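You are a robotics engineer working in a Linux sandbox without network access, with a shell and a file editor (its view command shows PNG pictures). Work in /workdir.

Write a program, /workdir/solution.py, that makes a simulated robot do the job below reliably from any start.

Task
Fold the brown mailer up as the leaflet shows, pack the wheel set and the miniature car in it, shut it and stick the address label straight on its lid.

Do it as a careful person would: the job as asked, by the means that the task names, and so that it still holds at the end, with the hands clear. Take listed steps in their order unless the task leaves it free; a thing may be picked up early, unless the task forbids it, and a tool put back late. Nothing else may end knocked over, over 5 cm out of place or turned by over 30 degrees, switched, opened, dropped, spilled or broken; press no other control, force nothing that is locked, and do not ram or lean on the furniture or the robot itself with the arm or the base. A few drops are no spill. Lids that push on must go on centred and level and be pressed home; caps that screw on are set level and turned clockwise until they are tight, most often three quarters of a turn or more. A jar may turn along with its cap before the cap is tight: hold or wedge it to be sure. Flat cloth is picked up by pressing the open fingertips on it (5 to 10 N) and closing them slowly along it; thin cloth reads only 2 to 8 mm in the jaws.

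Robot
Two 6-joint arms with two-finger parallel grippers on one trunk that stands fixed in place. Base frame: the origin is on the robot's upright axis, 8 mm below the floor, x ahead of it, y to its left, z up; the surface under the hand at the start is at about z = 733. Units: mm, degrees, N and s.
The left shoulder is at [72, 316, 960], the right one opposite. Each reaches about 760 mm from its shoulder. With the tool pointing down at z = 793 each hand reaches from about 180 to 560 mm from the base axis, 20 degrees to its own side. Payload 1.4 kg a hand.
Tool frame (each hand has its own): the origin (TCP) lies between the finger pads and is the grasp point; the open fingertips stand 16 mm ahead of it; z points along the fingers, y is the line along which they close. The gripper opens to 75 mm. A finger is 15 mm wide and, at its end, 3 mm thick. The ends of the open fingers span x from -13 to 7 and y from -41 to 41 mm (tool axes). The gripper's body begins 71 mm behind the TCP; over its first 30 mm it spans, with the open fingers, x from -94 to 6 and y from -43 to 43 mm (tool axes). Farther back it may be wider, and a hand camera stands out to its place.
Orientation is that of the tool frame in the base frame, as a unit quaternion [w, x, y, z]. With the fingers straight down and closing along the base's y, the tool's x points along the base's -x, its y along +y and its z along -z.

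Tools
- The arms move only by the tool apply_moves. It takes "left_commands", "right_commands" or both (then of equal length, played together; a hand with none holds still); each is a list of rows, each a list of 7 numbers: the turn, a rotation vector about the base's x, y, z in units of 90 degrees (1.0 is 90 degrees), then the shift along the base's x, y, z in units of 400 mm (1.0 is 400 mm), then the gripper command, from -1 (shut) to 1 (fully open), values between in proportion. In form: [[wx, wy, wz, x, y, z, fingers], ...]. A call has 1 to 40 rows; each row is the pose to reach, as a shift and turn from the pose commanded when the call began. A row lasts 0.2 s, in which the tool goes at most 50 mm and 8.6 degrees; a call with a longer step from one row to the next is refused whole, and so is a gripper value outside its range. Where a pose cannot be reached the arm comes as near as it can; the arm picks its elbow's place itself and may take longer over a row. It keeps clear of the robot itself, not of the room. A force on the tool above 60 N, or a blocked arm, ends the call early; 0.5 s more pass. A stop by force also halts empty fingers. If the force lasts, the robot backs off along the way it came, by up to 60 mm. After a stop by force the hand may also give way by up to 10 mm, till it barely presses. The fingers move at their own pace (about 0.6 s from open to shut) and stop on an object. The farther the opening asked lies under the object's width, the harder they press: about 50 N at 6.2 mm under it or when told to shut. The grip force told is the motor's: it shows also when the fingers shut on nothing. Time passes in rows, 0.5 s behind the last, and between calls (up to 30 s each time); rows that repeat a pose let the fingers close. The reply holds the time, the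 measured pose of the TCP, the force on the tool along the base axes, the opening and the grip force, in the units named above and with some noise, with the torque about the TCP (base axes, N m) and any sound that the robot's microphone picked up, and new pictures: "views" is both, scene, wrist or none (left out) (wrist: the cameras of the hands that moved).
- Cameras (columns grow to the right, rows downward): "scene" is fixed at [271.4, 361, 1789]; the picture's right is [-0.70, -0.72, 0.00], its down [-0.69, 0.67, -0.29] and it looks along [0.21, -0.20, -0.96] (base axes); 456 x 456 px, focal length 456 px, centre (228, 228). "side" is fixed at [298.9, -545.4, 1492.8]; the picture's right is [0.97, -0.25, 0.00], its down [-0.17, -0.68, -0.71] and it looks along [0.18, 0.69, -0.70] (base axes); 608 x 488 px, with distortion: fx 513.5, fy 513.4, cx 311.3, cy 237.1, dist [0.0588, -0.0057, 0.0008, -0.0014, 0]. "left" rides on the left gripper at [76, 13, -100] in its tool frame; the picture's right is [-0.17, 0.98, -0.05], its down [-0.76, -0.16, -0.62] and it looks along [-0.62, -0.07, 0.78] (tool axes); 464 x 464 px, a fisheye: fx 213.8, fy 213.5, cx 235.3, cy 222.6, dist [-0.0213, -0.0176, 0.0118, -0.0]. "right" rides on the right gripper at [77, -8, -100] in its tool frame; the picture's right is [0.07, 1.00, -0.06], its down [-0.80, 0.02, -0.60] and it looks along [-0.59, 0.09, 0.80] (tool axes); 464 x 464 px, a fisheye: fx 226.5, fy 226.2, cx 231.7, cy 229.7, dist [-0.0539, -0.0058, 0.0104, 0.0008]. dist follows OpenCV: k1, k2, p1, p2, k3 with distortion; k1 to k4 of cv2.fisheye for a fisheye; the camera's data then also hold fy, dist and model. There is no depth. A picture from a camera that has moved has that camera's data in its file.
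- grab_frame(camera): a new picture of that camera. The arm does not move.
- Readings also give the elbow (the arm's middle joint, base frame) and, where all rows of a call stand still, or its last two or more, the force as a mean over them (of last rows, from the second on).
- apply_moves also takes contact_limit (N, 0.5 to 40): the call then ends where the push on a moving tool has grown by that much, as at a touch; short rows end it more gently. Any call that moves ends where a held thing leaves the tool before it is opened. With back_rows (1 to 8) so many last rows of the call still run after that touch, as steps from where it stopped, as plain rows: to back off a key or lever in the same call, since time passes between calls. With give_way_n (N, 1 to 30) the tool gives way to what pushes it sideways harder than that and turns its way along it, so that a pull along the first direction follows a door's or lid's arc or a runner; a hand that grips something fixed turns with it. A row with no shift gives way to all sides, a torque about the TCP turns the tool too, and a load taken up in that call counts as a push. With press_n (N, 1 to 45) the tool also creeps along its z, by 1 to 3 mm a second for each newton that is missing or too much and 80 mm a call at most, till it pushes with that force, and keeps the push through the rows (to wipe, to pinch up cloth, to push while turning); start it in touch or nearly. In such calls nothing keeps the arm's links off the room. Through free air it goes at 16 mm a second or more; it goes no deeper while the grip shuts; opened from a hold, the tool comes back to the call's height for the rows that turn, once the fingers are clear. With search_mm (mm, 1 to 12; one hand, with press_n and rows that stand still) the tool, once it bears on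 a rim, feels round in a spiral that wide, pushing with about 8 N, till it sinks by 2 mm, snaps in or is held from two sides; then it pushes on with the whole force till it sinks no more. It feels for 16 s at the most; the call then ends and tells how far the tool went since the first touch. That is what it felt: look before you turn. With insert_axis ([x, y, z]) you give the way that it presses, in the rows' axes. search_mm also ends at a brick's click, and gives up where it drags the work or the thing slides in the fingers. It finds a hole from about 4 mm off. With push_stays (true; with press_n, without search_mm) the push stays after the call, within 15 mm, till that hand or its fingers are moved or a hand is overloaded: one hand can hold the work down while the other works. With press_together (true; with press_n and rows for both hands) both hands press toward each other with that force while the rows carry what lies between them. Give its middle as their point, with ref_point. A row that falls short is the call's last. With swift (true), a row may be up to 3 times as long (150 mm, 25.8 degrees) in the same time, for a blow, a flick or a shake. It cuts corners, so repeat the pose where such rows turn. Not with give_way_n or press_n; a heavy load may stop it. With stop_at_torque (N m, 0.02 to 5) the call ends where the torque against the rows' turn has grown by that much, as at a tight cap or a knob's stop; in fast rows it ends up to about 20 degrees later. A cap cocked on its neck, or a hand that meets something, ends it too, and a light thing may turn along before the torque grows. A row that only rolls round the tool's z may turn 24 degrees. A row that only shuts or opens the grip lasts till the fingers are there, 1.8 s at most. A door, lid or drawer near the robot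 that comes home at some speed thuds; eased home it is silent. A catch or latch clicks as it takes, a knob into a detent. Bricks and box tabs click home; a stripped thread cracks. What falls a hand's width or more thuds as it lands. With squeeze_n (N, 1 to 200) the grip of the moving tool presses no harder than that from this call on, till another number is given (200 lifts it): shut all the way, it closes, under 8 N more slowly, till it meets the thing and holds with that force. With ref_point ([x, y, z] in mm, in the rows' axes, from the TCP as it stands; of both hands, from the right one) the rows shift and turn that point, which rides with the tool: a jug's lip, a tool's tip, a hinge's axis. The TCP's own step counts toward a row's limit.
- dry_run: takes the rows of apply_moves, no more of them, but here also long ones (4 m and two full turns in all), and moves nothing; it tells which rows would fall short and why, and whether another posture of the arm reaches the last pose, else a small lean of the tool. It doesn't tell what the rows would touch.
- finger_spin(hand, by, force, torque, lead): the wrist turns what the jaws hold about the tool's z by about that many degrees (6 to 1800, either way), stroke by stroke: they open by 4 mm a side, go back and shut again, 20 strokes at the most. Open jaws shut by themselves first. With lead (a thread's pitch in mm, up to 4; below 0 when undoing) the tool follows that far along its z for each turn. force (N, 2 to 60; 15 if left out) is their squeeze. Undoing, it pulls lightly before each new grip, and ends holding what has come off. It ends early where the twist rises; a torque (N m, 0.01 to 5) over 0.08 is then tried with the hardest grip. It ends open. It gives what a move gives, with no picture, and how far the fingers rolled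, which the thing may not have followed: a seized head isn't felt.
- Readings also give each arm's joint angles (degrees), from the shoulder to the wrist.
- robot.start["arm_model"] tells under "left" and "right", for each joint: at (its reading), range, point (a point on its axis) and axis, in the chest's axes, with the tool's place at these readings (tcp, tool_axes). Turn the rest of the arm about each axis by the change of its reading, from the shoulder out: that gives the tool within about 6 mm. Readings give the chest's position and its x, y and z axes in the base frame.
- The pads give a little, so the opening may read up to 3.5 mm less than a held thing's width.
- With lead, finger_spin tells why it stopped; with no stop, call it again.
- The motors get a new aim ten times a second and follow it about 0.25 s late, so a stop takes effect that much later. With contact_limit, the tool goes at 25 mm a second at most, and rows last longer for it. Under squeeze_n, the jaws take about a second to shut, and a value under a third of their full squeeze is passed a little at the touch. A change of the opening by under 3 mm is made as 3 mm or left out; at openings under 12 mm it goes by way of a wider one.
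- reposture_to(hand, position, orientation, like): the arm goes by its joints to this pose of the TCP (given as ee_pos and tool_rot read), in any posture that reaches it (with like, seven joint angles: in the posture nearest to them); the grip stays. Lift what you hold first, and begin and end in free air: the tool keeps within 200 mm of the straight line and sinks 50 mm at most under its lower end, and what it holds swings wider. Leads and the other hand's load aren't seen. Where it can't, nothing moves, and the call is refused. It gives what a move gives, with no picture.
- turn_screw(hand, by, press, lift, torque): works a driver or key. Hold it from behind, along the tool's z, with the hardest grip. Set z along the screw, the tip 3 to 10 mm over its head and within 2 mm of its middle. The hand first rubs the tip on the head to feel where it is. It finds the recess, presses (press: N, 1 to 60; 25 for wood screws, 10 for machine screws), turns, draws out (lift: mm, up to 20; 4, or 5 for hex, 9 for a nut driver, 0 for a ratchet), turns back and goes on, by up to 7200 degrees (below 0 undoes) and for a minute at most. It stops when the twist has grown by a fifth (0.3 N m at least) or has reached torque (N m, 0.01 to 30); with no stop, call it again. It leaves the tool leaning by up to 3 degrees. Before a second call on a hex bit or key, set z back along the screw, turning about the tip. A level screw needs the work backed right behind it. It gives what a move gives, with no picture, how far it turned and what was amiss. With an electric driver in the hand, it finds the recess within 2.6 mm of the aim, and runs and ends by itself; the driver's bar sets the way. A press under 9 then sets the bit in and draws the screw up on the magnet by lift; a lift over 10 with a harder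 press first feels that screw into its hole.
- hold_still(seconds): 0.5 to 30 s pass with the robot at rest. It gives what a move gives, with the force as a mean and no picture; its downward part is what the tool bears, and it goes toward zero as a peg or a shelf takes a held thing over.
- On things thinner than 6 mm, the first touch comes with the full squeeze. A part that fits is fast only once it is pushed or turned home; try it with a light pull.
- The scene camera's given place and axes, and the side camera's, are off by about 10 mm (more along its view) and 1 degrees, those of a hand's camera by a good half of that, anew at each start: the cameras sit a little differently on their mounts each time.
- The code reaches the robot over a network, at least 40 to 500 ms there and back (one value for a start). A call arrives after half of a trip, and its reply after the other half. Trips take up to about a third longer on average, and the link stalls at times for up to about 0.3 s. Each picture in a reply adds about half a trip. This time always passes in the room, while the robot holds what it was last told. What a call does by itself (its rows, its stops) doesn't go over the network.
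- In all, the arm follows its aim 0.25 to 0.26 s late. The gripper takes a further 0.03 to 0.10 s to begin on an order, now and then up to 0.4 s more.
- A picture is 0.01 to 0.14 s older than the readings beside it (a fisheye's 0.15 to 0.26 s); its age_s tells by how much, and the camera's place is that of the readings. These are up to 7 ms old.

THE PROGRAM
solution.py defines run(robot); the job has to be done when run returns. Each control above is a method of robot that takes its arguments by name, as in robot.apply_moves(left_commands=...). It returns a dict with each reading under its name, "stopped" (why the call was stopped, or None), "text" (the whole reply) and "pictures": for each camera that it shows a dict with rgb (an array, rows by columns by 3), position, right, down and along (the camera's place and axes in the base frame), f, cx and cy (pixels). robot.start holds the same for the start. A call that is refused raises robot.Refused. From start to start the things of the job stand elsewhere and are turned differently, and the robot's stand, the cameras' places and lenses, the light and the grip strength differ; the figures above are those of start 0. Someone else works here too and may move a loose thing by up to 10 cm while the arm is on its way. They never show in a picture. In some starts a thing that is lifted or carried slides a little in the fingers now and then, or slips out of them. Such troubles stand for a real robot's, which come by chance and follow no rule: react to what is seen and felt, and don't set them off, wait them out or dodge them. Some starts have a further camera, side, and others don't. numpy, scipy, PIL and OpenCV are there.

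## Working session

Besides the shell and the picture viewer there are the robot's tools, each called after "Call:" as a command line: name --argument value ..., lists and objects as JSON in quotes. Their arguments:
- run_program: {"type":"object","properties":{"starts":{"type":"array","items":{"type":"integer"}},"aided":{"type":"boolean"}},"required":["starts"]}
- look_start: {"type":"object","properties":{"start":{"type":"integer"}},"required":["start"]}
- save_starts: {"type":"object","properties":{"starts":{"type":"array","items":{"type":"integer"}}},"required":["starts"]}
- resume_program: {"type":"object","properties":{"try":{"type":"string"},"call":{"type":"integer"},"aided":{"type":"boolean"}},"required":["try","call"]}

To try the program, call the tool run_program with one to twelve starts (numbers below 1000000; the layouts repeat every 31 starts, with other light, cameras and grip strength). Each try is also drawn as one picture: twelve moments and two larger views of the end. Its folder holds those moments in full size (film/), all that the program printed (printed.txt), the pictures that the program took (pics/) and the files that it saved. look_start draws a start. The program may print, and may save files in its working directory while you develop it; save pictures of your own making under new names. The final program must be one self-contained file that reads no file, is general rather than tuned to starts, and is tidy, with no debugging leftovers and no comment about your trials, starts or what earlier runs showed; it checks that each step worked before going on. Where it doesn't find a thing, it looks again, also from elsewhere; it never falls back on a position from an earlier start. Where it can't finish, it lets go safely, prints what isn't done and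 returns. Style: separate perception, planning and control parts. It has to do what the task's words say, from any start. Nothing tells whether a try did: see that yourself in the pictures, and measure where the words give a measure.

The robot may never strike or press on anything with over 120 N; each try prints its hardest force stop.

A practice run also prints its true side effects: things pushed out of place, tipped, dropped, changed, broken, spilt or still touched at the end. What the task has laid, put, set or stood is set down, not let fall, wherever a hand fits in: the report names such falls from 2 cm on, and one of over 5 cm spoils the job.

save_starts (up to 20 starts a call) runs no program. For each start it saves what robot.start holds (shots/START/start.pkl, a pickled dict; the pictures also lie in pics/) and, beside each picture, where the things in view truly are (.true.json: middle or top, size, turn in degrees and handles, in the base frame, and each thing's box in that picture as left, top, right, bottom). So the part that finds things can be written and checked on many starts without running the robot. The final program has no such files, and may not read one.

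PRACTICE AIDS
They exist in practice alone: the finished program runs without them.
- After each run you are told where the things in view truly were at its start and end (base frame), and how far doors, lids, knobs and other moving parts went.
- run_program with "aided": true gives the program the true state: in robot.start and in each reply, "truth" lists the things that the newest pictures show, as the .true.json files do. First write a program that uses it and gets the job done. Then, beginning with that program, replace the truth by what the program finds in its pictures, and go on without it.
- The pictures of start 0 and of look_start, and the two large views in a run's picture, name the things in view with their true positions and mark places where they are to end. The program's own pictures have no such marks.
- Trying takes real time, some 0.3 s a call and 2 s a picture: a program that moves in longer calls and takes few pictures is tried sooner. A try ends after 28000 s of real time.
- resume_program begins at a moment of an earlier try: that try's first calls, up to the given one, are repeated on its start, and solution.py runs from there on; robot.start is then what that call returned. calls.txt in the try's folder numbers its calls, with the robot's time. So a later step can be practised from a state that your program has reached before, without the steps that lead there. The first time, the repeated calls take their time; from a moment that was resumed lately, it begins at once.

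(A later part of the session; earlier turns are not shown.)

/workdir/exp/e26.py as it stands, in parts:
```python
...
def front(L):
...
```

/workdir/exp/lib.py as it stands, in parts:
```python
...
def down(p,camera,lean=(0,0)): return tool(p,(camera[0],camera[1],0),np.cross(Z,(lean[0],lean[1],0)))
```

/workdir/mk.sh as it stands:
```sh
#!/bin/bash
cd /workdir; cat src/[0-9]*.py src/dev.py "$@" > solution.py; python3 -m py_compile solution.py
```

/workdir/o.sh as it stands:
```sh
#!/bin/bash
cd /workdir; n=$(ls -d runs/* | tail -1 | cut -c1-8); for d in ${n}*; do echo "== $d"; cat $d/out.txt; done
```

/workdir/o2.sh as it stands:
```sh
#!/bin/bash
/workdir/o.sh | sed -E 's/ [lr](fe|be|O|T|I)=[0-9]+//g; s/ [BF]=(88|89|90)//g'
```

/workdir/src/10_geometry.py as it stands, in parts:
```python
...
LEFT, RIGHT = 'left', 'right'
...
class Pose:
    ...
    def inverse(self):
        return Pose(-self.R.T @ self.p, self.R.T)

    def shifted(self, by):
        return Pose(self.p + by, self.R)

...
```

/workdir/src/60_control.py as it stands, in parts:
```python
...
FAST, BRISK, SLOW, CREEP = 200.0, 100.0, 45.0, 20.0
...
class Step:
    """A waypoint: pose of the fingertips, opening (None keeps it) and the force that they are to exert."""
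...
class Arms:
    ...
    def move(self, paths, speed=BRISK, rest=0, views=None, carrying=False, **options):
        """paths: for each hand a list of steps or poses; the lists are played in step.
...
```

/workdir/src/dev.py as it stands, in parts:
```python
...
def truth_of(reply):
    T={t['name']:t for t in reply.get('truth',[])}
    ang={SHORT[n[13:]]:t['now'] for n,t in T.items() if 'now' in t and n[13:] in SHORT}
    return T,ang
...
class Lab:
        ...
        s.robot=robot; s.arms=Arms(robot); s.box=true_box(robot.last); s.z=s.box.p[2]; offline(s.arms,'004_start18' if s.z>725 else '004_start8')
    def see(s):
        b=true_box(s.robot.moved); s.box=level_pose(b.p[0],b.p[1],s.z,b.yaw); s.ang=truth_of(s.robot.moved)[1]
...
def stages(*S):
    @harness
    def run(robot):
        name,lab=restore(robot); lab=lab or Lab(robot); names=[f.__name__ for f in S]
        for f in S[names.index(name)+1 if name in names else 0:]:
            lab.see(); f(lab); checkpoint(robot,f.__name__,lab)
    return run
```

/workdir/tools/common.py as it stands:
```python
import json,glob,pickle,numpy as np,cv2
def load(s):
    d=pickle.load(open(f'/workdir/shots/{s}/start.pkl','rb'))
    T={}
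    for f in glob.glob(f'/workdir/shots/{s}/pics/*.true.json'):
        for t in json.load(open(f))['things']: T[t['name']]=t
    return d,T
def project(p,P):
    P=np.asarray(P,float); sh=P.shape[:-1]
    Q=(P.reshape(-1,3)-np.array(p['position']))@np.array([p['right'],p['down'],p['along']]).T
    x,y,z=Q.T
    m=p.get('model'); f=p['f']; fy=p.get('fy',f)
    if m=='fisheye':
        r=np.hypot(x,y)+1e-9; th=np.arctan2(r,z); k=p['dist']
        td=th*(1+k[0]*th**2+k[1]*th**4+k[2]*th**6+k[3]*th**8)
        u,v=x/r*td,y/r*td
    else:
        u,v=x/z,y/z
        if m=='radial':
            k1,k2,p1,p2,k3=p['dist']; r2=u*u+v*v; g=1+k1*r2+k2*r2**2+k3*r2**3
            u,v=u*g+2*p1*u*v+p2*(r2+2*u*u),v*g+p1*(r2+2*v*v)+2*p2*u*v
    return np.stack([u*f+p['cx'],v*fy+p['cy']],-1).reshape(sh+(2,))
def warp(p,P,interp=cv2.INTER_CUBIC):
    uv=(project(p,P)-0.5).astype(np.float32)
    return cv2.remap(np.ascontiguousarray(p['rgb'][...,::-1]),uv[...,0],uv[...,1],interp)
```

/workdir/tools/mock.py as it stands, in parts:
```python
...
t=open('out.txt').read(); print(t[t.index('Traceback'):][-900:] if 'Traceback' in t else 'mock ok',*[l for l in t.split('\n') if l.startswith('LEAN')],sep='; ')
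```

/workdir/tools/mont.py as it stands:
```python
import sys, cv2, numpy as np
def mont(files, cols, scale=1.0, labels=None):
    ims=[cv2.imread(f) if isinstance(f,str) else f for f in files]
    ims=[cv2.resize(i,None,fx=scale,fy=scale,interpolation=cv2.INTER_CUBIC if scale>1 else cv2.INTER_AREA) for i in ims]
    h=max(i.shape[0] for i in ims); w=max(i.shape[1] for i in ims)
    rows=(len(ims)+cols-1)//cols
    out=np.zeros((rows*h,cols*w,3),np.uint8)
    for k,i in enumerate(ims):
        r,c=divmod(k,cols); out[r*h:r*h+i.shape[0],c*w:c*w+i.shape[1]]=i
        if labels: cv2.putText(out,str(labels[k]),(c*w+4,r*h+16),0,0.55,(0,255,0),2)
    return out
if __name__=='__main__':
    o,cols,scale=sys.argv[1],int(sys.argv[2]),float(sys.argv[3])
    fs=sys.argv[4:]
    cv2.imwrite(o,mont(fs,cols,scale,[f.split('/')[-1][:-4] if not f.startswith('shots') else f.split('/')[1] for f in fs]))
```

```bash
cd /workdir && ./o2.sh | sed 's/ box.*//'; python3 tools/mont.py v/lab.png 4 0.7 $(ls runs/057*/pics/*_right.png | tail -6) $(ls runs/057*/pics/*_left.png | tail -5)
```

```text
== runs/057_start8
resumed shut 056_start8 0.30
#248 view r [  0 -10  89] e[ 0  0 -1] F[-1 -2  0] w75
    ([439.0, -373.0, 793.0], [54.0, 80.0, 0.0], -86.0, 0, [793.0, 794.0]) 74.7
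    ([439.0, -373.0, 793.0], [54.0, 80.0, 0.0], -86.0, 0, [793.0, 794.0]) 23.6
#250 in r [ -1 -30   3] e[-1  0  1] F[ 0  1 -2] w24
    ([439.0, -373.0, 793.0], [54.0, 80.0, 0.0], -86.0, 0, [793.0, 794.0]) 23.6
#252 pinch r [  2 -19  13] e[ 2  8 11] F[ 0  0 -2] w0
    ([453.0, -376.0, 801.0], [54.0, 80.0, 0.0], -86.0, 0, [793.0, 809.0]) 0.2
#254 peel r [  0 -30  20] e[0 0 0] F[ 1 -1  1] w0
    ([439.0, -372.0, 804.0], [54.0, 80.0, 0.0], -86.0, 11, [793.0, 815.0]) 0.2
#256 peel r [  0 -41  49] e[ 0 -1 -1] F[-1 -1  1] w0
    ([423.0, -374.0, 819.0], [54.0, 80.0, 0.0], -86.0, 40, [793.0, 845.0]) 0.2
#258 peel r [ -1 -62  90] e[-1 -2  0] F[0 0 1] w0
    ([403.0, -375.0, 861.0], [54.0, 80.0, 0.0], -86.0, 42, [835.0, 888.0]) 0.2
== checkpoint label_pick call 258 t=658
```

View /workdir/v/lab.png

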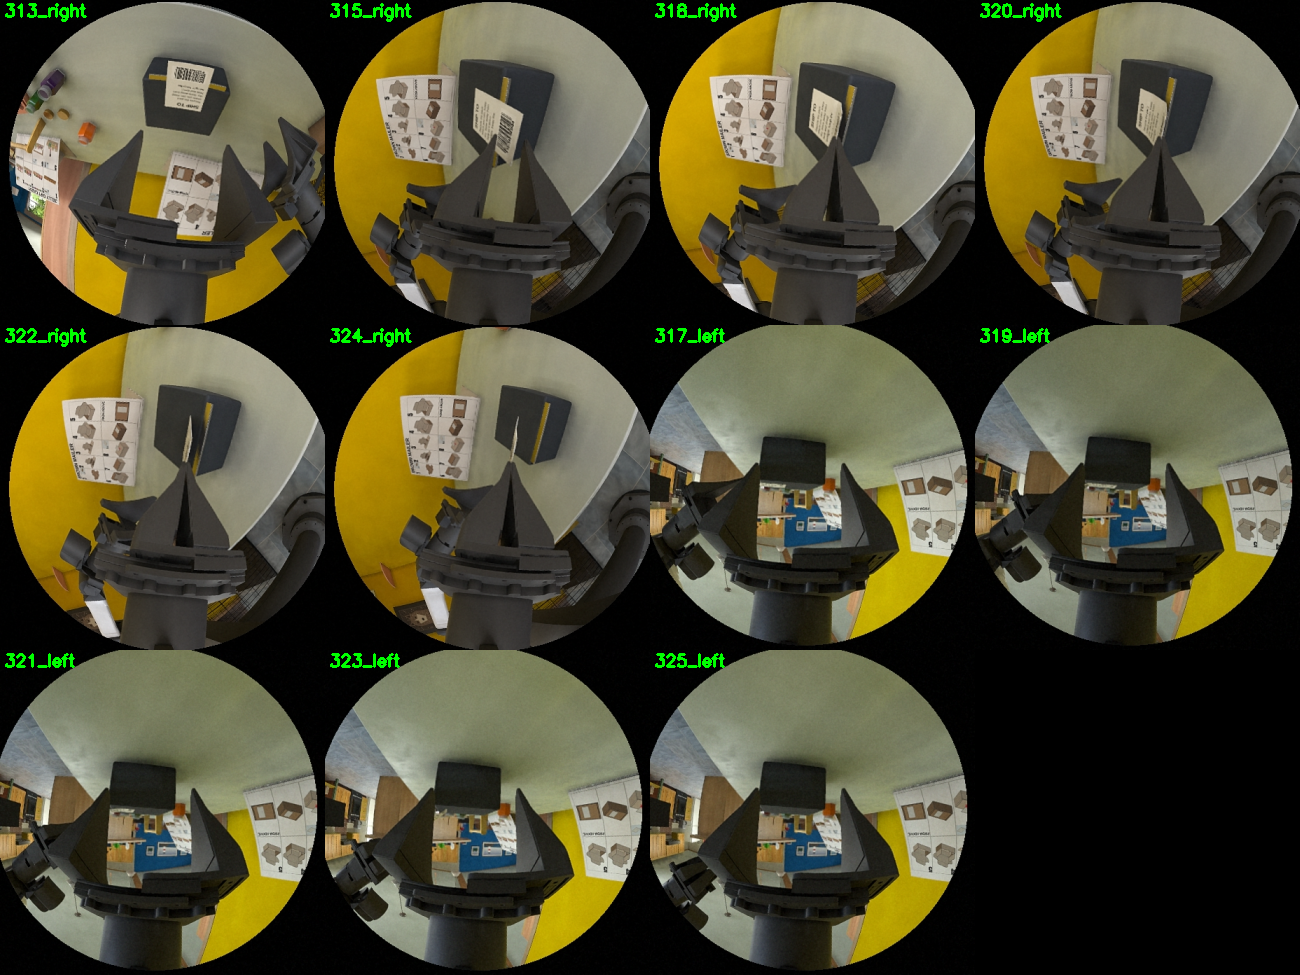

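```bash
cd /workdir && cat > exp/e34.py <<'E'
def label_pick(L): pass
def stick(L):
    A=L.arms
    def mv(h,P,speed=SLOW,tag=None,**k):
        r=L.mv(h,P,speed,tag,**k); t=truth_of(r)[0].get('address label')
        if tag and t: print('   ',(L.box.inverse()@t['centre']),t['yaw']-round(L.box.yaw),t['tilt'],t['foot_top_z'])
    A.move({LEFT:[down((420,-50,900),(-1,1),(0,20))]},FAST); mv(LEFT,[Step(down((-120,30,130),(0,-1),(-30,0)),0)],FAST)
    T=lambda v,w,g,lean=58,F=0: Step(down((0,v,66+w),(1,0),(0,-lean)),g,(0,0,-F))
    mv(RIGHT,[T(-30,75,0)],FAST); mv(RIGHT,[T(-21,44,0)],SLOW,'touch',rest=1)
    mv(RIGHT,[T(-28,28,0,60)],SLOW,'half',rest=1); mv(RIGHT,[T(-32,12,0,62)],SLOW,'low',rest=1,views='wrist')
    P=lambda u,v,w,F=0,g=0: Step(down((u,v,66+w),(0,-1),(-25,0)),g,(0,0,-F))
    mv(LEFT,[P(0,27,30)],BRISK); mv(LEFT,[P(0,27,0),P(0,27,0,8)],SLOW,'pressed',rest=3,views='wrist')
    mv(RIGHT,[T(-32,15,8,62)],SLOW,'open',rest=3); mv(RIGHT,[T(-55,12,8,62)],CREEP,'out',views='wrist'); mv(RIGHT,[Step(T(-70,40,8).pose.shifted(150*X),8)],BRISK,'away')
    mv(LEFT,[P(0,27,0),P(0,27,12)],SLOW,'lifted')
    for v in (10,-8,-22,-34): mv(LEFT,[P(0,v,12),P(0,v,0),P(0,v,0,8)],SLOW,'press',rest=2); mv(LEFT,[P(0,v,0),P(0,v,12)],SLOW)
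    mv(LEFT,[down((-30,30,170),(0,-1),(-10,0))],BRISK,'done',rest=3,views='wrist'); L.robot.grab_frame(camera='side')
run=stages(label_pick,stick)
E
./mk.sh exp/lib.py exp/e34.py; python3 tools/mock.py 057 258
```

```text
mock ok
```

Call:
resume_program --try "057_start8" --call 258 --aided true

```text
start 8: the program ran to its end; ended at 659 s after 0 calls; force stops 0; side effects: swap label is still touched; picture: runs/058_start8/film.png
truly, at the start (base frame, mm): brown mailer middle [442.0, -12.0, 719.0], turned -100.0 degrees; wheel set middle [705.0, 207.0, 727.0], turned -59.0 degrees; brown mailer inside top [446.0, -13.0, 721.0], turned -100.0 degrees; miniature car middle [430.0, 376.0, 728.0], turned 141.0 degrees; address label middle [439.0, -373.0, 793.0], turned -86.0 degrees; brown mailer left front ear middle [378.0, 109.0, 719.0], turned to -0.0 degrees (shut 90.0, open 0.0); brown mailer right front ear middle [341.0, -105.0, 719.0], turned to -0.0 degrees (shut 90.0, open 0.0); brown mailer left inner wall middle [474.0, 174.0, 719.0], turned to 0.0 degrees (shut 90.0, open 0.0); brown mailer left wall top middle [469.0, 140.0, 719.0], turned to 0.0 degrees (shut 90.0, open 0.0); brown mailer left outer wall middle [463.0, 106.0, 719.0], turned to -0.0 degrees (shut 90.0, open 0.0); brown mailer right wall top middle [416.0, -165.0, 719.0], turned to 0.0 degrees (shut 90.0, open 0.0); brown mailer right outer wall middle [422.0, -131.0, 719.0], turned to -0.0 degrees (shut 90.0, open 0.0); brown mailer right inner wall middle [410.0, -199.0, 719.0], turned to 0.0 degrees (shut 90.0, open 0.0); brown mailer front wall middle [359.0, 2.0, 719.0], turned to 0.0 degrees (shut 90.0, open 0.0); brown mailer right back ear middle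 [506.0, -134.0, 719.0], turned to 0.0 degrees (shut 90.0, open 0.0); brown mailer left back ear middle [543.0, 80.0, 719.0], turned to 0.0 degrees (shut 90.0, open 0.0)
truly, at the end (base frame, mm): address label middle [403.0, -375.0, 861.0], turned -86.0 degrees; label feeder middle [482.0, -370.0, 755.0], turned -86.0 degrees; brown mailer right wall top middle [415.0, -17.0, 783.0], turned to 78.5 degrees (shut 90.0, open 0.0); brown mailer right outer wall middle [415.0, -20.0, 751.0], turned to 89.7 degrees (shut 90.0, open 0.0); brown mailer right inner wall middle [415.0, -13.0, 753.0], turned to 100.7 degrees (shut 90.0, open 0.0); brown mailer right lid wing middle [417.0, -7.0, 757.0], turned to 94.1 degrees (shut 90.0, open 0.0); brown mailer right front ear middle [385.0, -15.0, 750.0], turned to 89.5 degrees (shut 90.0, open 0.0); brown mailer back wall middle [474.0, 64.0, 751.0], turned to 91.2 degrees (shut 90.0, open 0.0); brown mailer lid middle [421.0, 68.0, 780.0], turned to 91.3 degrees (shut 90.0, open 0.0); brown mailer tuck flap middle [370.0, 71.0, 750.0], turned to 88.2 degrees (shut 90.0, open 0.0); brown mailer front wall middle [367.0, 72.0, 751.0], turned to 89.2 degrees (shut 90.0, open 0.0); grape jelly jar middle [479.0, -663.0, 750.0], turned -55.0 degrees; lemon jelly jar middle [378.0, -688.0, 750.0], turned -66.0 degrees; brown mailer left lid wing middle [428.0, 143.0, 757.0], turned to 94.1 degrees (shut 90.0, open 0.0); brown mailer left inner wall middle [427.0, 149.0, 752.0], turned to 91.4 degrees (shut 90.0, open 0.0); brown mailer left wall top middle [427.0, 153.0, 783.0], turned to 88.0 degrees (shut 90.0, open 0.0)
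truly, parts that move: brown mailer left front ear turns from 90 (shut) to 0 (open) degrees: -0 at the start, -0 to -0 on the way, -0 at the end; brown mailer right front ear turns from 90 (shut) to 0 (open) degrees: -0 at the start, -0 to 89.5 on the way, 89.5 at the end; brown mailer left inner wall turns from 90 (shut) to 0 (open) degrees: 0 at the start, 0 to 91.4 on the way, 91.4 at the end; brown mailer left wall top turns from 90 (shut) to 0 (open) degrees: 0 at the start, 0 to 88 on the way, 88 at the end; brown mailer left outer wall turns from 90 (shut) to 0 (open) degrees: -0 at the start, -0 to 89.6 on the way, 89.6 at the end; brown mailer right wall top turns from 90 (shut) to 0 (open) degrees: 0 at the start, 0 to 78.5 on the way, 78.5 at the end; brown mailer right outer wall turns from 90 (shut) to 0 (open) degrees: -0 at the start, -0 to 89.7 on the way, 89.7 at the end; brown mailer right inner wall turns from 90 (shut) to 0 (open) degrees: 0 at the start, 0 to 100.7 on the way, 100.7 at the end
```

```bash
cd /workdir && ./o2.sh | sed 's/ B=.*//'; python3 tools/mont.py v/lab.png 4 0.7 $(ls runs/058*/pics/*t.png | tail -4)
```

```text
== runs/058_start8
resumed label_pick 057_start8 0.10
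Traceback (most recent call last):
  File "solution.py", line 394, in run
    try: body(Tap(robot))
         ~~~~^^^^^^^^^^^^
  File "solution.py", line 454, in run
    lab.see(); f(lab); checkpoint(robot,f.__name__,lab)
    ~~~~~~~^^
  File "solution.py", line 434, in see
    b=true_box(s.robot.moved); s.box=level_pose(b.p[0],b.p[1],s.z,b.yaw); s.ang=truth_of(s.robot.moved)[1]
  File "solution.py", line 404, in true_box
    T,_=truth_of(reply); m=T['brown mailer']; a=[0];b=[m['centre'][0]+1j*m['centre'][1]]
                           ~^^^^^^^^^^^^^^^^
KeyError: 'brown mailer'
```

View /workdir/v/lab.png

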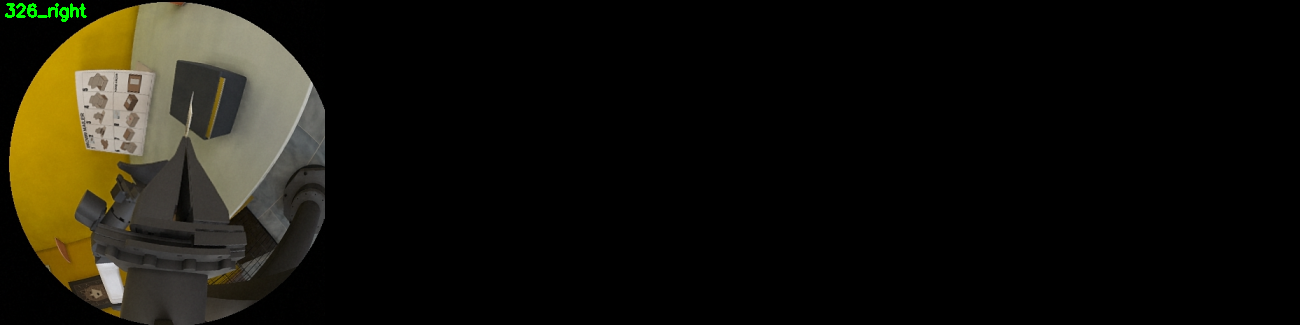

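```bash
cd /workdir && sed -i "s/^    def see(s):/    def see(s):\n        if 'brown mailer' not in truth_of(s.robot.moved)[0]: return/" src/dev.py && ./mk.sh exp/lib.py exp/e34.py
```

```text
(no output)
```

Call:
resume_program --try "057_start8" --call 258 --aided true

```text
start 8: the program ran to its end; ended at 701 s after 22 calls; force stops 0; side effects: none; picture: runs/059_start8/film.png
truly, at the start (base frame, mm): brown mailer middle [442.0, -12.0, 719.0], turned -100.0 degrees; wheel set middle [705.0, 207.0, 727.0], turned -59.0 degrees; brown mailer inside top [446.0, -13.0, 721.0], turned -100.0 degrees; miniature car middle [430.0, 376.0, 728.0], turned 141.0 degrees; address label middle [439.0, -373.0, 793.0], turned -86.0 degrees; brown mailer left front ear middle [378.0, 109.0, 719.0], turned to -0.0 degrees (shut 90.0, open 0.0); brown mailer right front ear middle [341.0, -105.0, 719.0], turned to -0.0 degrees (shut 90.0, open 0.0); brown mailer left inner wall middle [474.0, 174.0, 719.0], turned to 0.0 degrees (shut 90.0, open 0.0); brown mailer left wall top middle [469.0, 140.0, 719.0], turned to 0.0 degrees (shut 90.0, open 0.0); brown mailer left outer wall middle [463.0, 106.0, 719.0], turned to -0.0 degrees (shut 90.0, open 0.0); brown mailer right wall top middle [416.0, -165.0, 719.0], turned to 0.0 degrees (shut 90.0, open 0.0); brown mailer right outer wall middle [422.0, -131.0, 719.0], turned to -0.0 degrees (shut 90.0, open 0.0); brown mailer right inner wall middle [410.0, -199.0, 719.0], turned to 0.0 degrees (shut 90.0, open 0.0); brown mailer front wall middle [359.0, 2.0, 719.0], turned to 0.0 degrees (shut 90.0, open 0.0); brown mailer right back ear middle [506.0, -134.0, 719.0], turned to 0.0 degrees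 (shut 90.0, open 0.0); brown mailer left back ear middle [543.0, 80.0, 719.0], turned to 0.0 degrees (shut 90.0, open 0.0)
truly, at the end (base frame, mm): address label middle [421.0, 64.0, 782.0], turned -94.0 degrees; brown mailer right wall top middle [415.0, -17.0, 783.0], turned to 78.5 degrees (shut 90.0, open 0.0); brown mailer right outer wall middle [415.0, -21.0, 751.0], turned to 89.7 degrees (shut 90.0, open 0.0); brown mailer right inner wall middle [416.0, -13.0, 753.0], turned to 100.8 degrees (shut 90.0, open 0.0); brown mailer lid middle [421.0, 68.0, 780.0], turned to 91.3 degrees (shut 90.0, open 0.0); brown mailer left wall top middle [427.0, 153.0, 783.0], turned to 87.9 degrees (shut 90.0, open 0.0); brown mailer left lid wing middle [428.0, 143.0, 757.0], turned to 94.1 degrees (shut 90.0, open 0.0); brown mailer back wall middle [474.0, 64.0, 751.0], turned to 91.2 degrees (shut 90.0, open 0.0); brown mailer left inner wall middle [427.0, 149.0, 752.0], turned to 91.4 degrees (shut 90.0, open 0.0); brown mailer left outer wall middle [427.0, 156.0, 751.0], turned to 89.6 degrees (shut 90.0, open 0.0); brown mailer front wall middle [367.0, 71.0, 751.0], turned to 89.2 degrees (shut 90.0, open 0.0); brown mailer tuck flap middle [370.0, 71.0, 750.0], turned to 88.3 degrees (shut 90.0, open 0.0); label feeder middle [482.0, -370.0, 755.0], turned -86.0 degrees
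truly, parts that move: brown mailer left front ear turns from 90 (shut) to 0 (open) degrees: -0 at the start, -0 to 89.5 on the way, 89.5 at the end; brown mailer right front ear turns from 90 (shut) to 0 (open) degrees: -0 at the start, -0 to 89.5 on the way, 89.5 at the end; brown mailer left inner wall turns from 90 (shut) to 0 (open) degrees: 0 at the start, 0 to 91.4 on the way, 91.4 at the end; brown mailer left wall top turns from 90 (shut) to 0 (open) degrees: 0 at the start, 0 to 88 on the way, 87.9 at the end; brown mailer left outer wall turns from 90 (shut) to 0 (open) degrees: -0 at the start, -0 to 89.6 on the way, 89.6 at the end; brown mailer right wall top turns from 90 (shut) to 0 (open) degrees: 0 at the start, 0 to 78.5 on the way, 78.5 at the end; brown mailer right outer wall turns from 90 (shut) to 0 (open) degrees: -0 at the start, -0 to 89.7 on the way, 89.7 at the end; brown mailer right inner wall turns from 90 (shut) to 0 (open) degrees: 0 at the start, 0 to 100.8 on the way, 100.8 at the end
```

```bash
cd /workdir && ./o2.sh | sed 's/ B=.*//; s/lid=91.*//'; python3 tools/mont.py v/lab.png 4 0.7 $(ls runs/059*/pics/*t.png | tail -4)
```

```text
== runs/059_start8
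resumed label_pick 057_start8 0.10
#262 touch r [  1 -23 110] e[ 1 -2  0] F[-1  1  0] w0
    [ 3.8  4.2 87.7] 0.0 36 [783.0, 830.0]
#263 half r [  1 -29  95] e[ 1 -1  1] F[2 1 0] w0
    [ 4.9  3.3 78.7] 0.0 21 [783.0, 814.0]
#264 low r [  0 -32  79] e[0 0 1] F[-3  0 -2] w0 box [421, 68, 720] -94 t0
    [ 4.   1.2 71.7] 0.0 1 [783.0, 798.0]
#266 pressed l [-2 27 64] e[-2  0 -2] F[ 0  0 -9] w0 box [421, 68, 719] -94 t0
    [ 4.   1.2 70.7] 0.0 5 [782.0, 798.0]
#267 open r [  0 -31  79] e[ 0  1 -2] F[ 1 -1  0] w8 box [421, 68, 719] -94 t0
    [ 4.   1.2 69.7] 0.0 2 [782.0, 795.0]
#268 out r [  1 -56  76] e[ 1 -1 -2] F[2 0 0] w8 box [421, 68, 719] -94 t0
    [ 4.1  0.2 64.7] 0.0 2 [782.0, 785.0]
#269 away r [151 -70 105] e[ 1  0 -1] F[2 0 2] w8 box [421, 68, 719] -94 t0
    [ 4.1  0.2 64.7] 0.0 2 [782.0, 786.0]
#270 lifted l [-1 26 75] e[-1 -1 -3] F[0 1 1] w0 box [421, 68, 719] -94 t0
    [ 4.1  0.2 62.7] 0.0 3 [780.0, 784.0]
#271 press l [-3 10 63] e[-3  0 -3] F[ 1  0 -8] w0 box [421, 68, 719] -94 t0
    [ 4.1  0.2 62.7] 0.0 3 [780.0, 784.0]
#273 press l [-2 -9 62] e[-2 -1 -4] F[ 0 -1 -8] w0 box [421, 68, 719] -94 t0
    [ 4.1  0.2 62.7] 0.0 3 [780.0, 784.0]
#275 press l [ -4 -22  62] e[-4  0 -4] F[ 1  2 -6] w0 box [421, 68, 719] -94 t0
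    [ 4.1  0.2 62.7] 0.0 3 [780.0, 784.0]
#277 press l [ -4 -35  61] e[-4 -1 -5] F[ 1  0 -7] w0 box [421, 68, 719] -94 t0
    [ 4.1  0.2 62.7] 0.0 3 [780.0, 784.0]
#279 done l [-29  31 171] e[1 1 1] F[0 2 0] w0 box [421, 68, 719] -94 t0
    [ 4.1  0.2 62.7] 0.0 3 [780.0, 784.0]
== checkpoint stick call 279 t=701
```

View /workdir/v/lab.png

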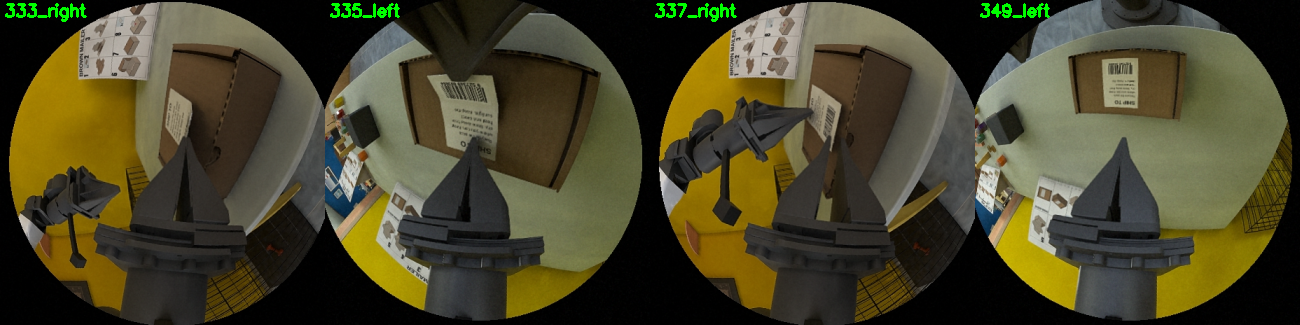

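```bash
cd /workdir
python3 -c "
import cv2
i=cv2.imread('runs/059_start8/film.png'); cv2.imwrite('v/end.png',i[600:,100:1180])"
```

```text
(no output)
```

View /workdir/v/end.png

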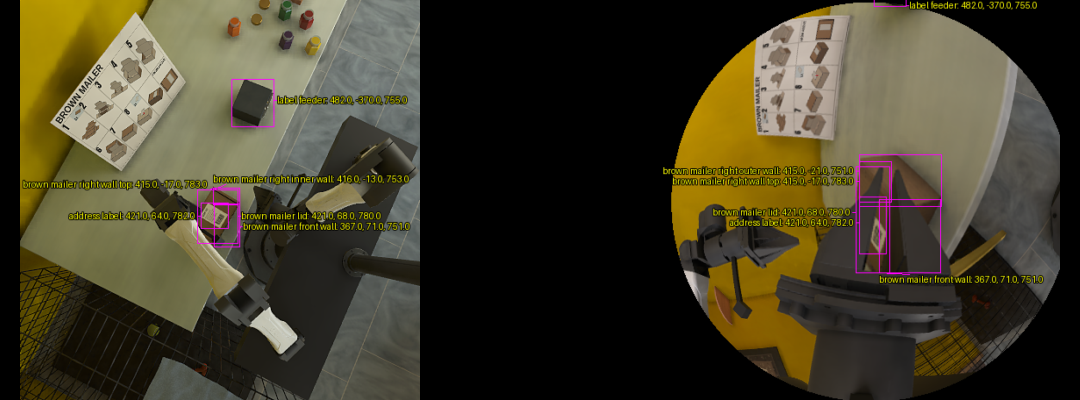

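```bash
cd /workdir && cat tools/cal1.py; echo ------; cat tools/cal4.py; python3 - <<'E'
import sys; sys.path.insert(0,'tools')
from common import *; from mont import mont
print({tuple(load(s)[1]['brown mailer']['size']) for s in range(40)},{tuple(load(s)[1]['wheel set']['size']) for s in range(40)},{tuple(load(s)[1]['miniature car']['size']) for s in range(40)},{tuple(load(s)[1]['address label']['size']) for s in range(40)})
cv2.imwrite('v/scenes.png',mont([np.ascontiguousarray(load(s)[0]['pictures']['right']['rgb'][:330,:,::-1]) for s in range(32)],7,0.5,range(32)))
E
```

```text
exec(open('/workdir/src/base0.py').read()); exec(open('/workdir/src/kin0.py').read())
import sys; sys.path.insert(0,'/workdir/tools')
from common import *; from mont import mont
from scipy.optimize import least_squares
HALF=[(12,-116.6),(85,-116.6),None,(85,-114),(110,-113),(135,-99),(135,-60),None,(88,-53.5),(151.4,-53.5),None,(153,-50),(220,-48),None,(220,-17),(220,17),None,(220,48),(153,50),None,(151.4,53.5),(88,53.5),None,(135,60),(135,99),(110,113),(92,113.7),None,(90,122),(100,127),(110,135),(120,146),(131,161),(131,192),(77,212),None,(72.5,222),(72.5,254),None,(50,276),(0,276)]
def samples(HALF,step=5):
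    P=[];N=[]
    for a,b in zip(HALF[:-1],HALF[1:]):
        if a is None or b is None: continue
        a=np.array(a,float);b=np.array(b,float);L=np.linalg.norm(b-a); t=(b-a)/L
        if L<10: continue
        for f in np.linspace(3,L-3,max(2,int(L/step))):
            p=a+t*f
            if 80<p[0]<140 and 50<abs(p[1])<60: continue
            for s in (1,-1): P.append([s*p[0],p[1],1.5]);N.append([s*t[1],-t[0],0])
    return np.array(P),np.array(N)
def true_pose(T):
    T={t['name']:t for t in T}
    loc={'':(0,0),' back wall':(0,53.5),' front wall':(0,-53.5),' lid':(0,116.7),' tuck flap':(0,220.3)}
    for n,s in (('left',-1),('right',1)):
        loc.update({f' {n} back ear':(85*s,85.8),f' {n} front ear':(85*s,-85.8),f' {n} inner wall':(158.1*s,0),f' {n} outer wall':(88.3*s,0),f' {n} wall top':(151.4*s,0),f' {n} lid wing':(77*s,166.9)})
    a=[];b=[]
    for k,v in loc.items():
        t=T.get('brown mailer'+k)
        if t: a.append(v); b.append(t.get('pivot',t['centre'])[:2])
    a=np.array(a)@[1,1j];b=np.array(b)@[1,1j]; r=((b-b.mean())*np.conj(a-a.mean())).sum(); r/=abs(r); c=b.mean()-r*a.mean()
    return np.array([c.real,c.imag,T['brown mailer']['centre'][2]]),Rz(np.angle(r))
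def moved(p,x):
    q=dict(p); R=Rot.from_rotvec(np.radians(x[3:])).as_matrix(); q['position']=p['position']+x[:3]
    for k in ('right','down','along'): q[k]=R@p[k]
    return q
def samp(img,uv): 
    uv=(uv-0.5).astype(np.float32); return cv2.remap(img,uv[...,0],uv[...,1],cv2.INTER_LINEAR)
def fit(p,c,R,H=HALF):
    P,N=samples(H); Pw=P@R.T+c; Nw=N@R.T
    face=((p['position']-Pw)*Nw).sum(1)>0; Pw[face,2]-=3
    img=p['rgb'].astype(np.float32); L=np.log(cv2.GaussianBlur(img,(0,0),0.7)+4)
    F=np.dstack([L[...,0]-L[...,1],L[...,1]-L[...,2],L.mean(2)*0.2])
    g=np.array([[u,v,1.5] for u in range(-80,81,10) for v in range(-80,200,10)])@R.T+c
    f=samp(F,project(p,g)[None])[0]; f=f[f[:,0]>0.2]; card=np.median(f,0)
    D=np.linalg.norm(F-card,axis=2); M=np.clip((D-0.06)/0.1,0,1).astype(np.float32)
    dark=(F[...,2]<card[2]-0.02)&(F[...,1]<card[1]-.25)
    x=np.zeros(6)
    for rad,sc in ((30,8),(20,4),(10,2),(5,1),(3,.5),(3,.4)):
        q=moved(p,x); uv=project(q,Pw); T=np.cross([0,0,1],Nw); t=project(q,Pw+T*.5)-uv; n=np.c_[t[:,1],-t[:,0]]; n/=np.linalg.norm(n,axis=1)[:,None]
        n*=np.sign(((project(q,Pw+Nw*.5)-uv)*n).sum(1))[:,None]
        o=np.arange(-rad-3,rad+3.01,0.5); pts=uv[:,None]+n[:,None]*o[None,:,None]
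        m=samp(M,pts); k=np.r_[-np.ones(6),0,np.ones(6)]/6
        r=np.array([np.correlate(a,k,'valid') for a in m]); i=(r-0.004*abs(o[6:-6])).argmax(1); ok=r.max(1)>0.55
        off=o[6:-6][i]
        if rad<=3:
            G=samp(np.ascontiguousarray(img[...,1]+img[...,2]),uv[:,None]+n[:,None]*(off[:,None]+np.arange(-3.5,3.6,.5))[...,None])
            d=np.clip(np.diff(G,axis=1),0,None)**2; off=off+(d*np.arange(-3.25,3.3,.5)).sum(1)/(d.sum(1)+1e-6)
        e=uv+n*off[:,None]
        ok&=(samp(L[...,1].copy(),(e+3*n)[None])[0]>samp(L[...,1].copy(),(e-3*n)[None])[0]+.1)&(np.hypot(*(e-232).T)<215)
        if ok.sum()<30: return None
        s=least_squares(lambda x:np.r_[((project(moved(p,x),Pw[ok])-e[ok])*n[ok]).sum(1),x*[.02,.02,.02,.1,.1,.1]*sc],x,loss='cauchy',f_scale=sc)
        x=s.x
    r=s.fun[:-6]
    return dict(x=x,P=P[ok],Pw=Pw[ok],e=e[ok],n=n[ok],r=r,cam=moved(p,x),inl=(abs(r)<.7).sum(),idx=np.nonzero(ok)[0])
if __name__=='__main__':
  for run in sys.argv[1:]:
    log=pickle.load(open(f'/workdir/runs/{run}/log.pkl','rb')); c,R=true_pose(log[0]['r']['truth']); out=[]
    for l in log:
        if l['tag'] in HANDS:
            h=l['tag']; r=l['r']; p=r['pictures'][h]; f=fit(p,c,R)
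            if f is None: print('none'); continue
            x=f['x']; dR=Rot.from_rotvec(np.radians(x[3:])).as_matrix(); tcp=np.array(r[h+'_ee_pos']); Rt=quat_mat(r[h+'_tool_rot'])
            d=p['position']+x[:3]+dR@(tcp-p['position'])-tcp
            if len(out)%3==0: print(h[0],joints(r,h).round(0),'n',len(f['r']),f['inl'],'%.2f'%np.median(abs(f['r'])),'dTCP',d,'rot',x[3:],'tool',Rt.T@x[3:])
            f.update(h=h,q=joints(r,h),tcp=tcp,Rt=Rt,p=p,c=c,R=R,w=r[h+'_grip_width']); out.append(f)
    pickle.dump(out,open(f'/workdir/runs/{run}/fits.pkl','wb'))
------
import sys; runs=sys.argv[1:]; sys.argv=['x']; exec(open('/workdir/tools/cal2.py').read())
def model2(f,x):
    c,pt,Rt,loc=model(f,x[:42]); B=Rot.from_rotvec(np.radians([x[42],x[43],0])).as_matrix(); o=np.array([60,300*SIDE[f['h']],900])
    c['position']=o+B@(c['position']-o)
    for k in ('right','down','along'): c[k]=B@c[k]
    return c,o+B@(pt-o),B@Rt,loc
segs=[(np.array(a,float),np.array(b,float)) for a,b in zip(HALF[:-1],HALF[1:]) if a and b]
P0,N0=samples(HALF); W=np.zeros((len(P0),2*len(segs)))
for i,p in enumerate(P0):
    q=np.array([abs(p[0]),p[1]])
    for k,(a,b) in enumerate(segs):
        t=(q-a)@(b-a)/((b-a)@(b-a))
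        if 0<=t<=1 and np.linalg.norm(a+t*(b-a)-q)<.01: W[i,2*k]=1-t;W[i,2*k+1]=t
sets=[]
for run in runs:
  for h in HANDS:
    F=[f for f in pickle.load(open(f'runs/{run}/fits.pkl','rb')) if f['h']==h]
    for k,f in enumerate(F): f['g']=gravity(h,f['q']); f['dir']=np.tanh((f['q']-F[k-1]['q'])/2)*(k>0)
    sets.append((run,h,F))
NS=W.shape[1]+2
def r1(F,x,s):
    o=[]
    for f in F:
        Pw=f['Pw']+((W@s[:-2])[:,None]*N0)[f['idx']]@f['R'].T
        Pw[:,2]+=s[-2]*(Pw[:,2]<f['c'][2])
        o.append(((project(model2(f,x)[0],Pw)-f['e'])*f['n']).sum(1)+s[-1])
    return np.concatenate(o)
for tilt,intr in ((1,1e-3),(1,1),(1e-3,1e-3)):
    sig=np.r_[[2]*6,[5]*3,[.6]*3,[1,.2,.2,1,1,1],[.2]*6,[.2]*6,[6]*3,[1e-3]*6,[intr]*3,tilt,tilt]
    xs=[np.zeros(44) for _ in sets]; s=np.zeros(NS)
    for it in range(6):
        n=44*len(sets)+NS; H=np.zeros((n,n)); g=np.zeros(n); med=[]
        for i,(run,h,F) in enumerate(sets):
            r=r1(F,xs[i],s); J=np.array([(r1(F,xs[i]+e*1e-3,s)-r)/1e-3 for e in np.eye(44)]+[(r1(F,xs[i],s+e*1e-3)-r)/1e-3 for e in np.eye(NS)]).T
            w=1/(1+(r/(.5 if it>1 else 20))**2); ix=np.r_[44*i:44*i+44,n-NS:n]; H[np.ix_(ix,ix)]+=J.T@(J*w[:,None]); g[ix]+=J.T@(w*r); med.append(np.median(abs(r)))
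        pr=np.r_[np.tile(1/sig**2,len(sets)),np.ones(NS)*4]; v=np.r_[np.concatenate(xs),s]; v-=np.linalg.solve(H+np.diag(pr),g+pr*v)
        xs=list(v[:-NS].reshape(-1,44)); s=v[-NS:]
    print('tilt',tilt,'intr',intr,np.array(med),'bias',s[-2:])
    for x in xs: print(x[:12],x[30:33],x[39:])
for k,(a,b) in enumerate(segs): print(a,b,s[2*k:2*k+2],end='; ')
print()
for x in xs: print(x[12:18],x[18:24],x[24:30])
pickle.dump({(r,h):x for (r,h,F),x in zip(sets,xs)},open('cal_off.pkl','wb'))
{(176.0, 107.0, 3.0)} {(68.0, 45.0, 18.0), (73.0, 48.0, 18.0), (71.0, 46.0, 17.0), (75.0, 50.0, 17.0), (69.0, 45.0, 19.0), (66.0, 44.0, 18.0), (74.0, 49.0, 18.0), (71.0, 47.0, 18.0), (75.0, 49.0, 18.0), (66.0, 43.0, 19.0), (70.0, 46.0, 17.0), (69.0, 46.0, 17.0), (69.0, 45.0, 18.0), (66.0, 44.0, 17.0), (65.0, 43.0, 18.0), (67.0, 44.0, 19.0), (71.0, 46.0, 18.0), (66.0, 43.0, 18.0), (73.0, 48.0, 19.0), (75.0, 49.0, 17.0), (68.0, 44.0, 17.0), (70.0, 46.0, 19.0), (72.0, 48.0, 19.0)} {(74.0, 32.0, 20.0), (78.0, 33.0, 21.0), (73.0, 31.0, 20.0), (79.0, 34.0, 21.0), (75.0, 32.0, 20.0), (70.0, 30.0, 19.0), (73.0, 31.0, 19.0), (80.0, 34.0, 22.0), (81.0, 34.0, 22.0), (71.0, 30.0, 19.0), (76.0, 32.0, 20.0), (80.0, 34.0, 21.0), (77.0, 33.0, 21.0), (72.0, 31.0, 19.0)} {(54.0, 80.0, 0.0)}
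```

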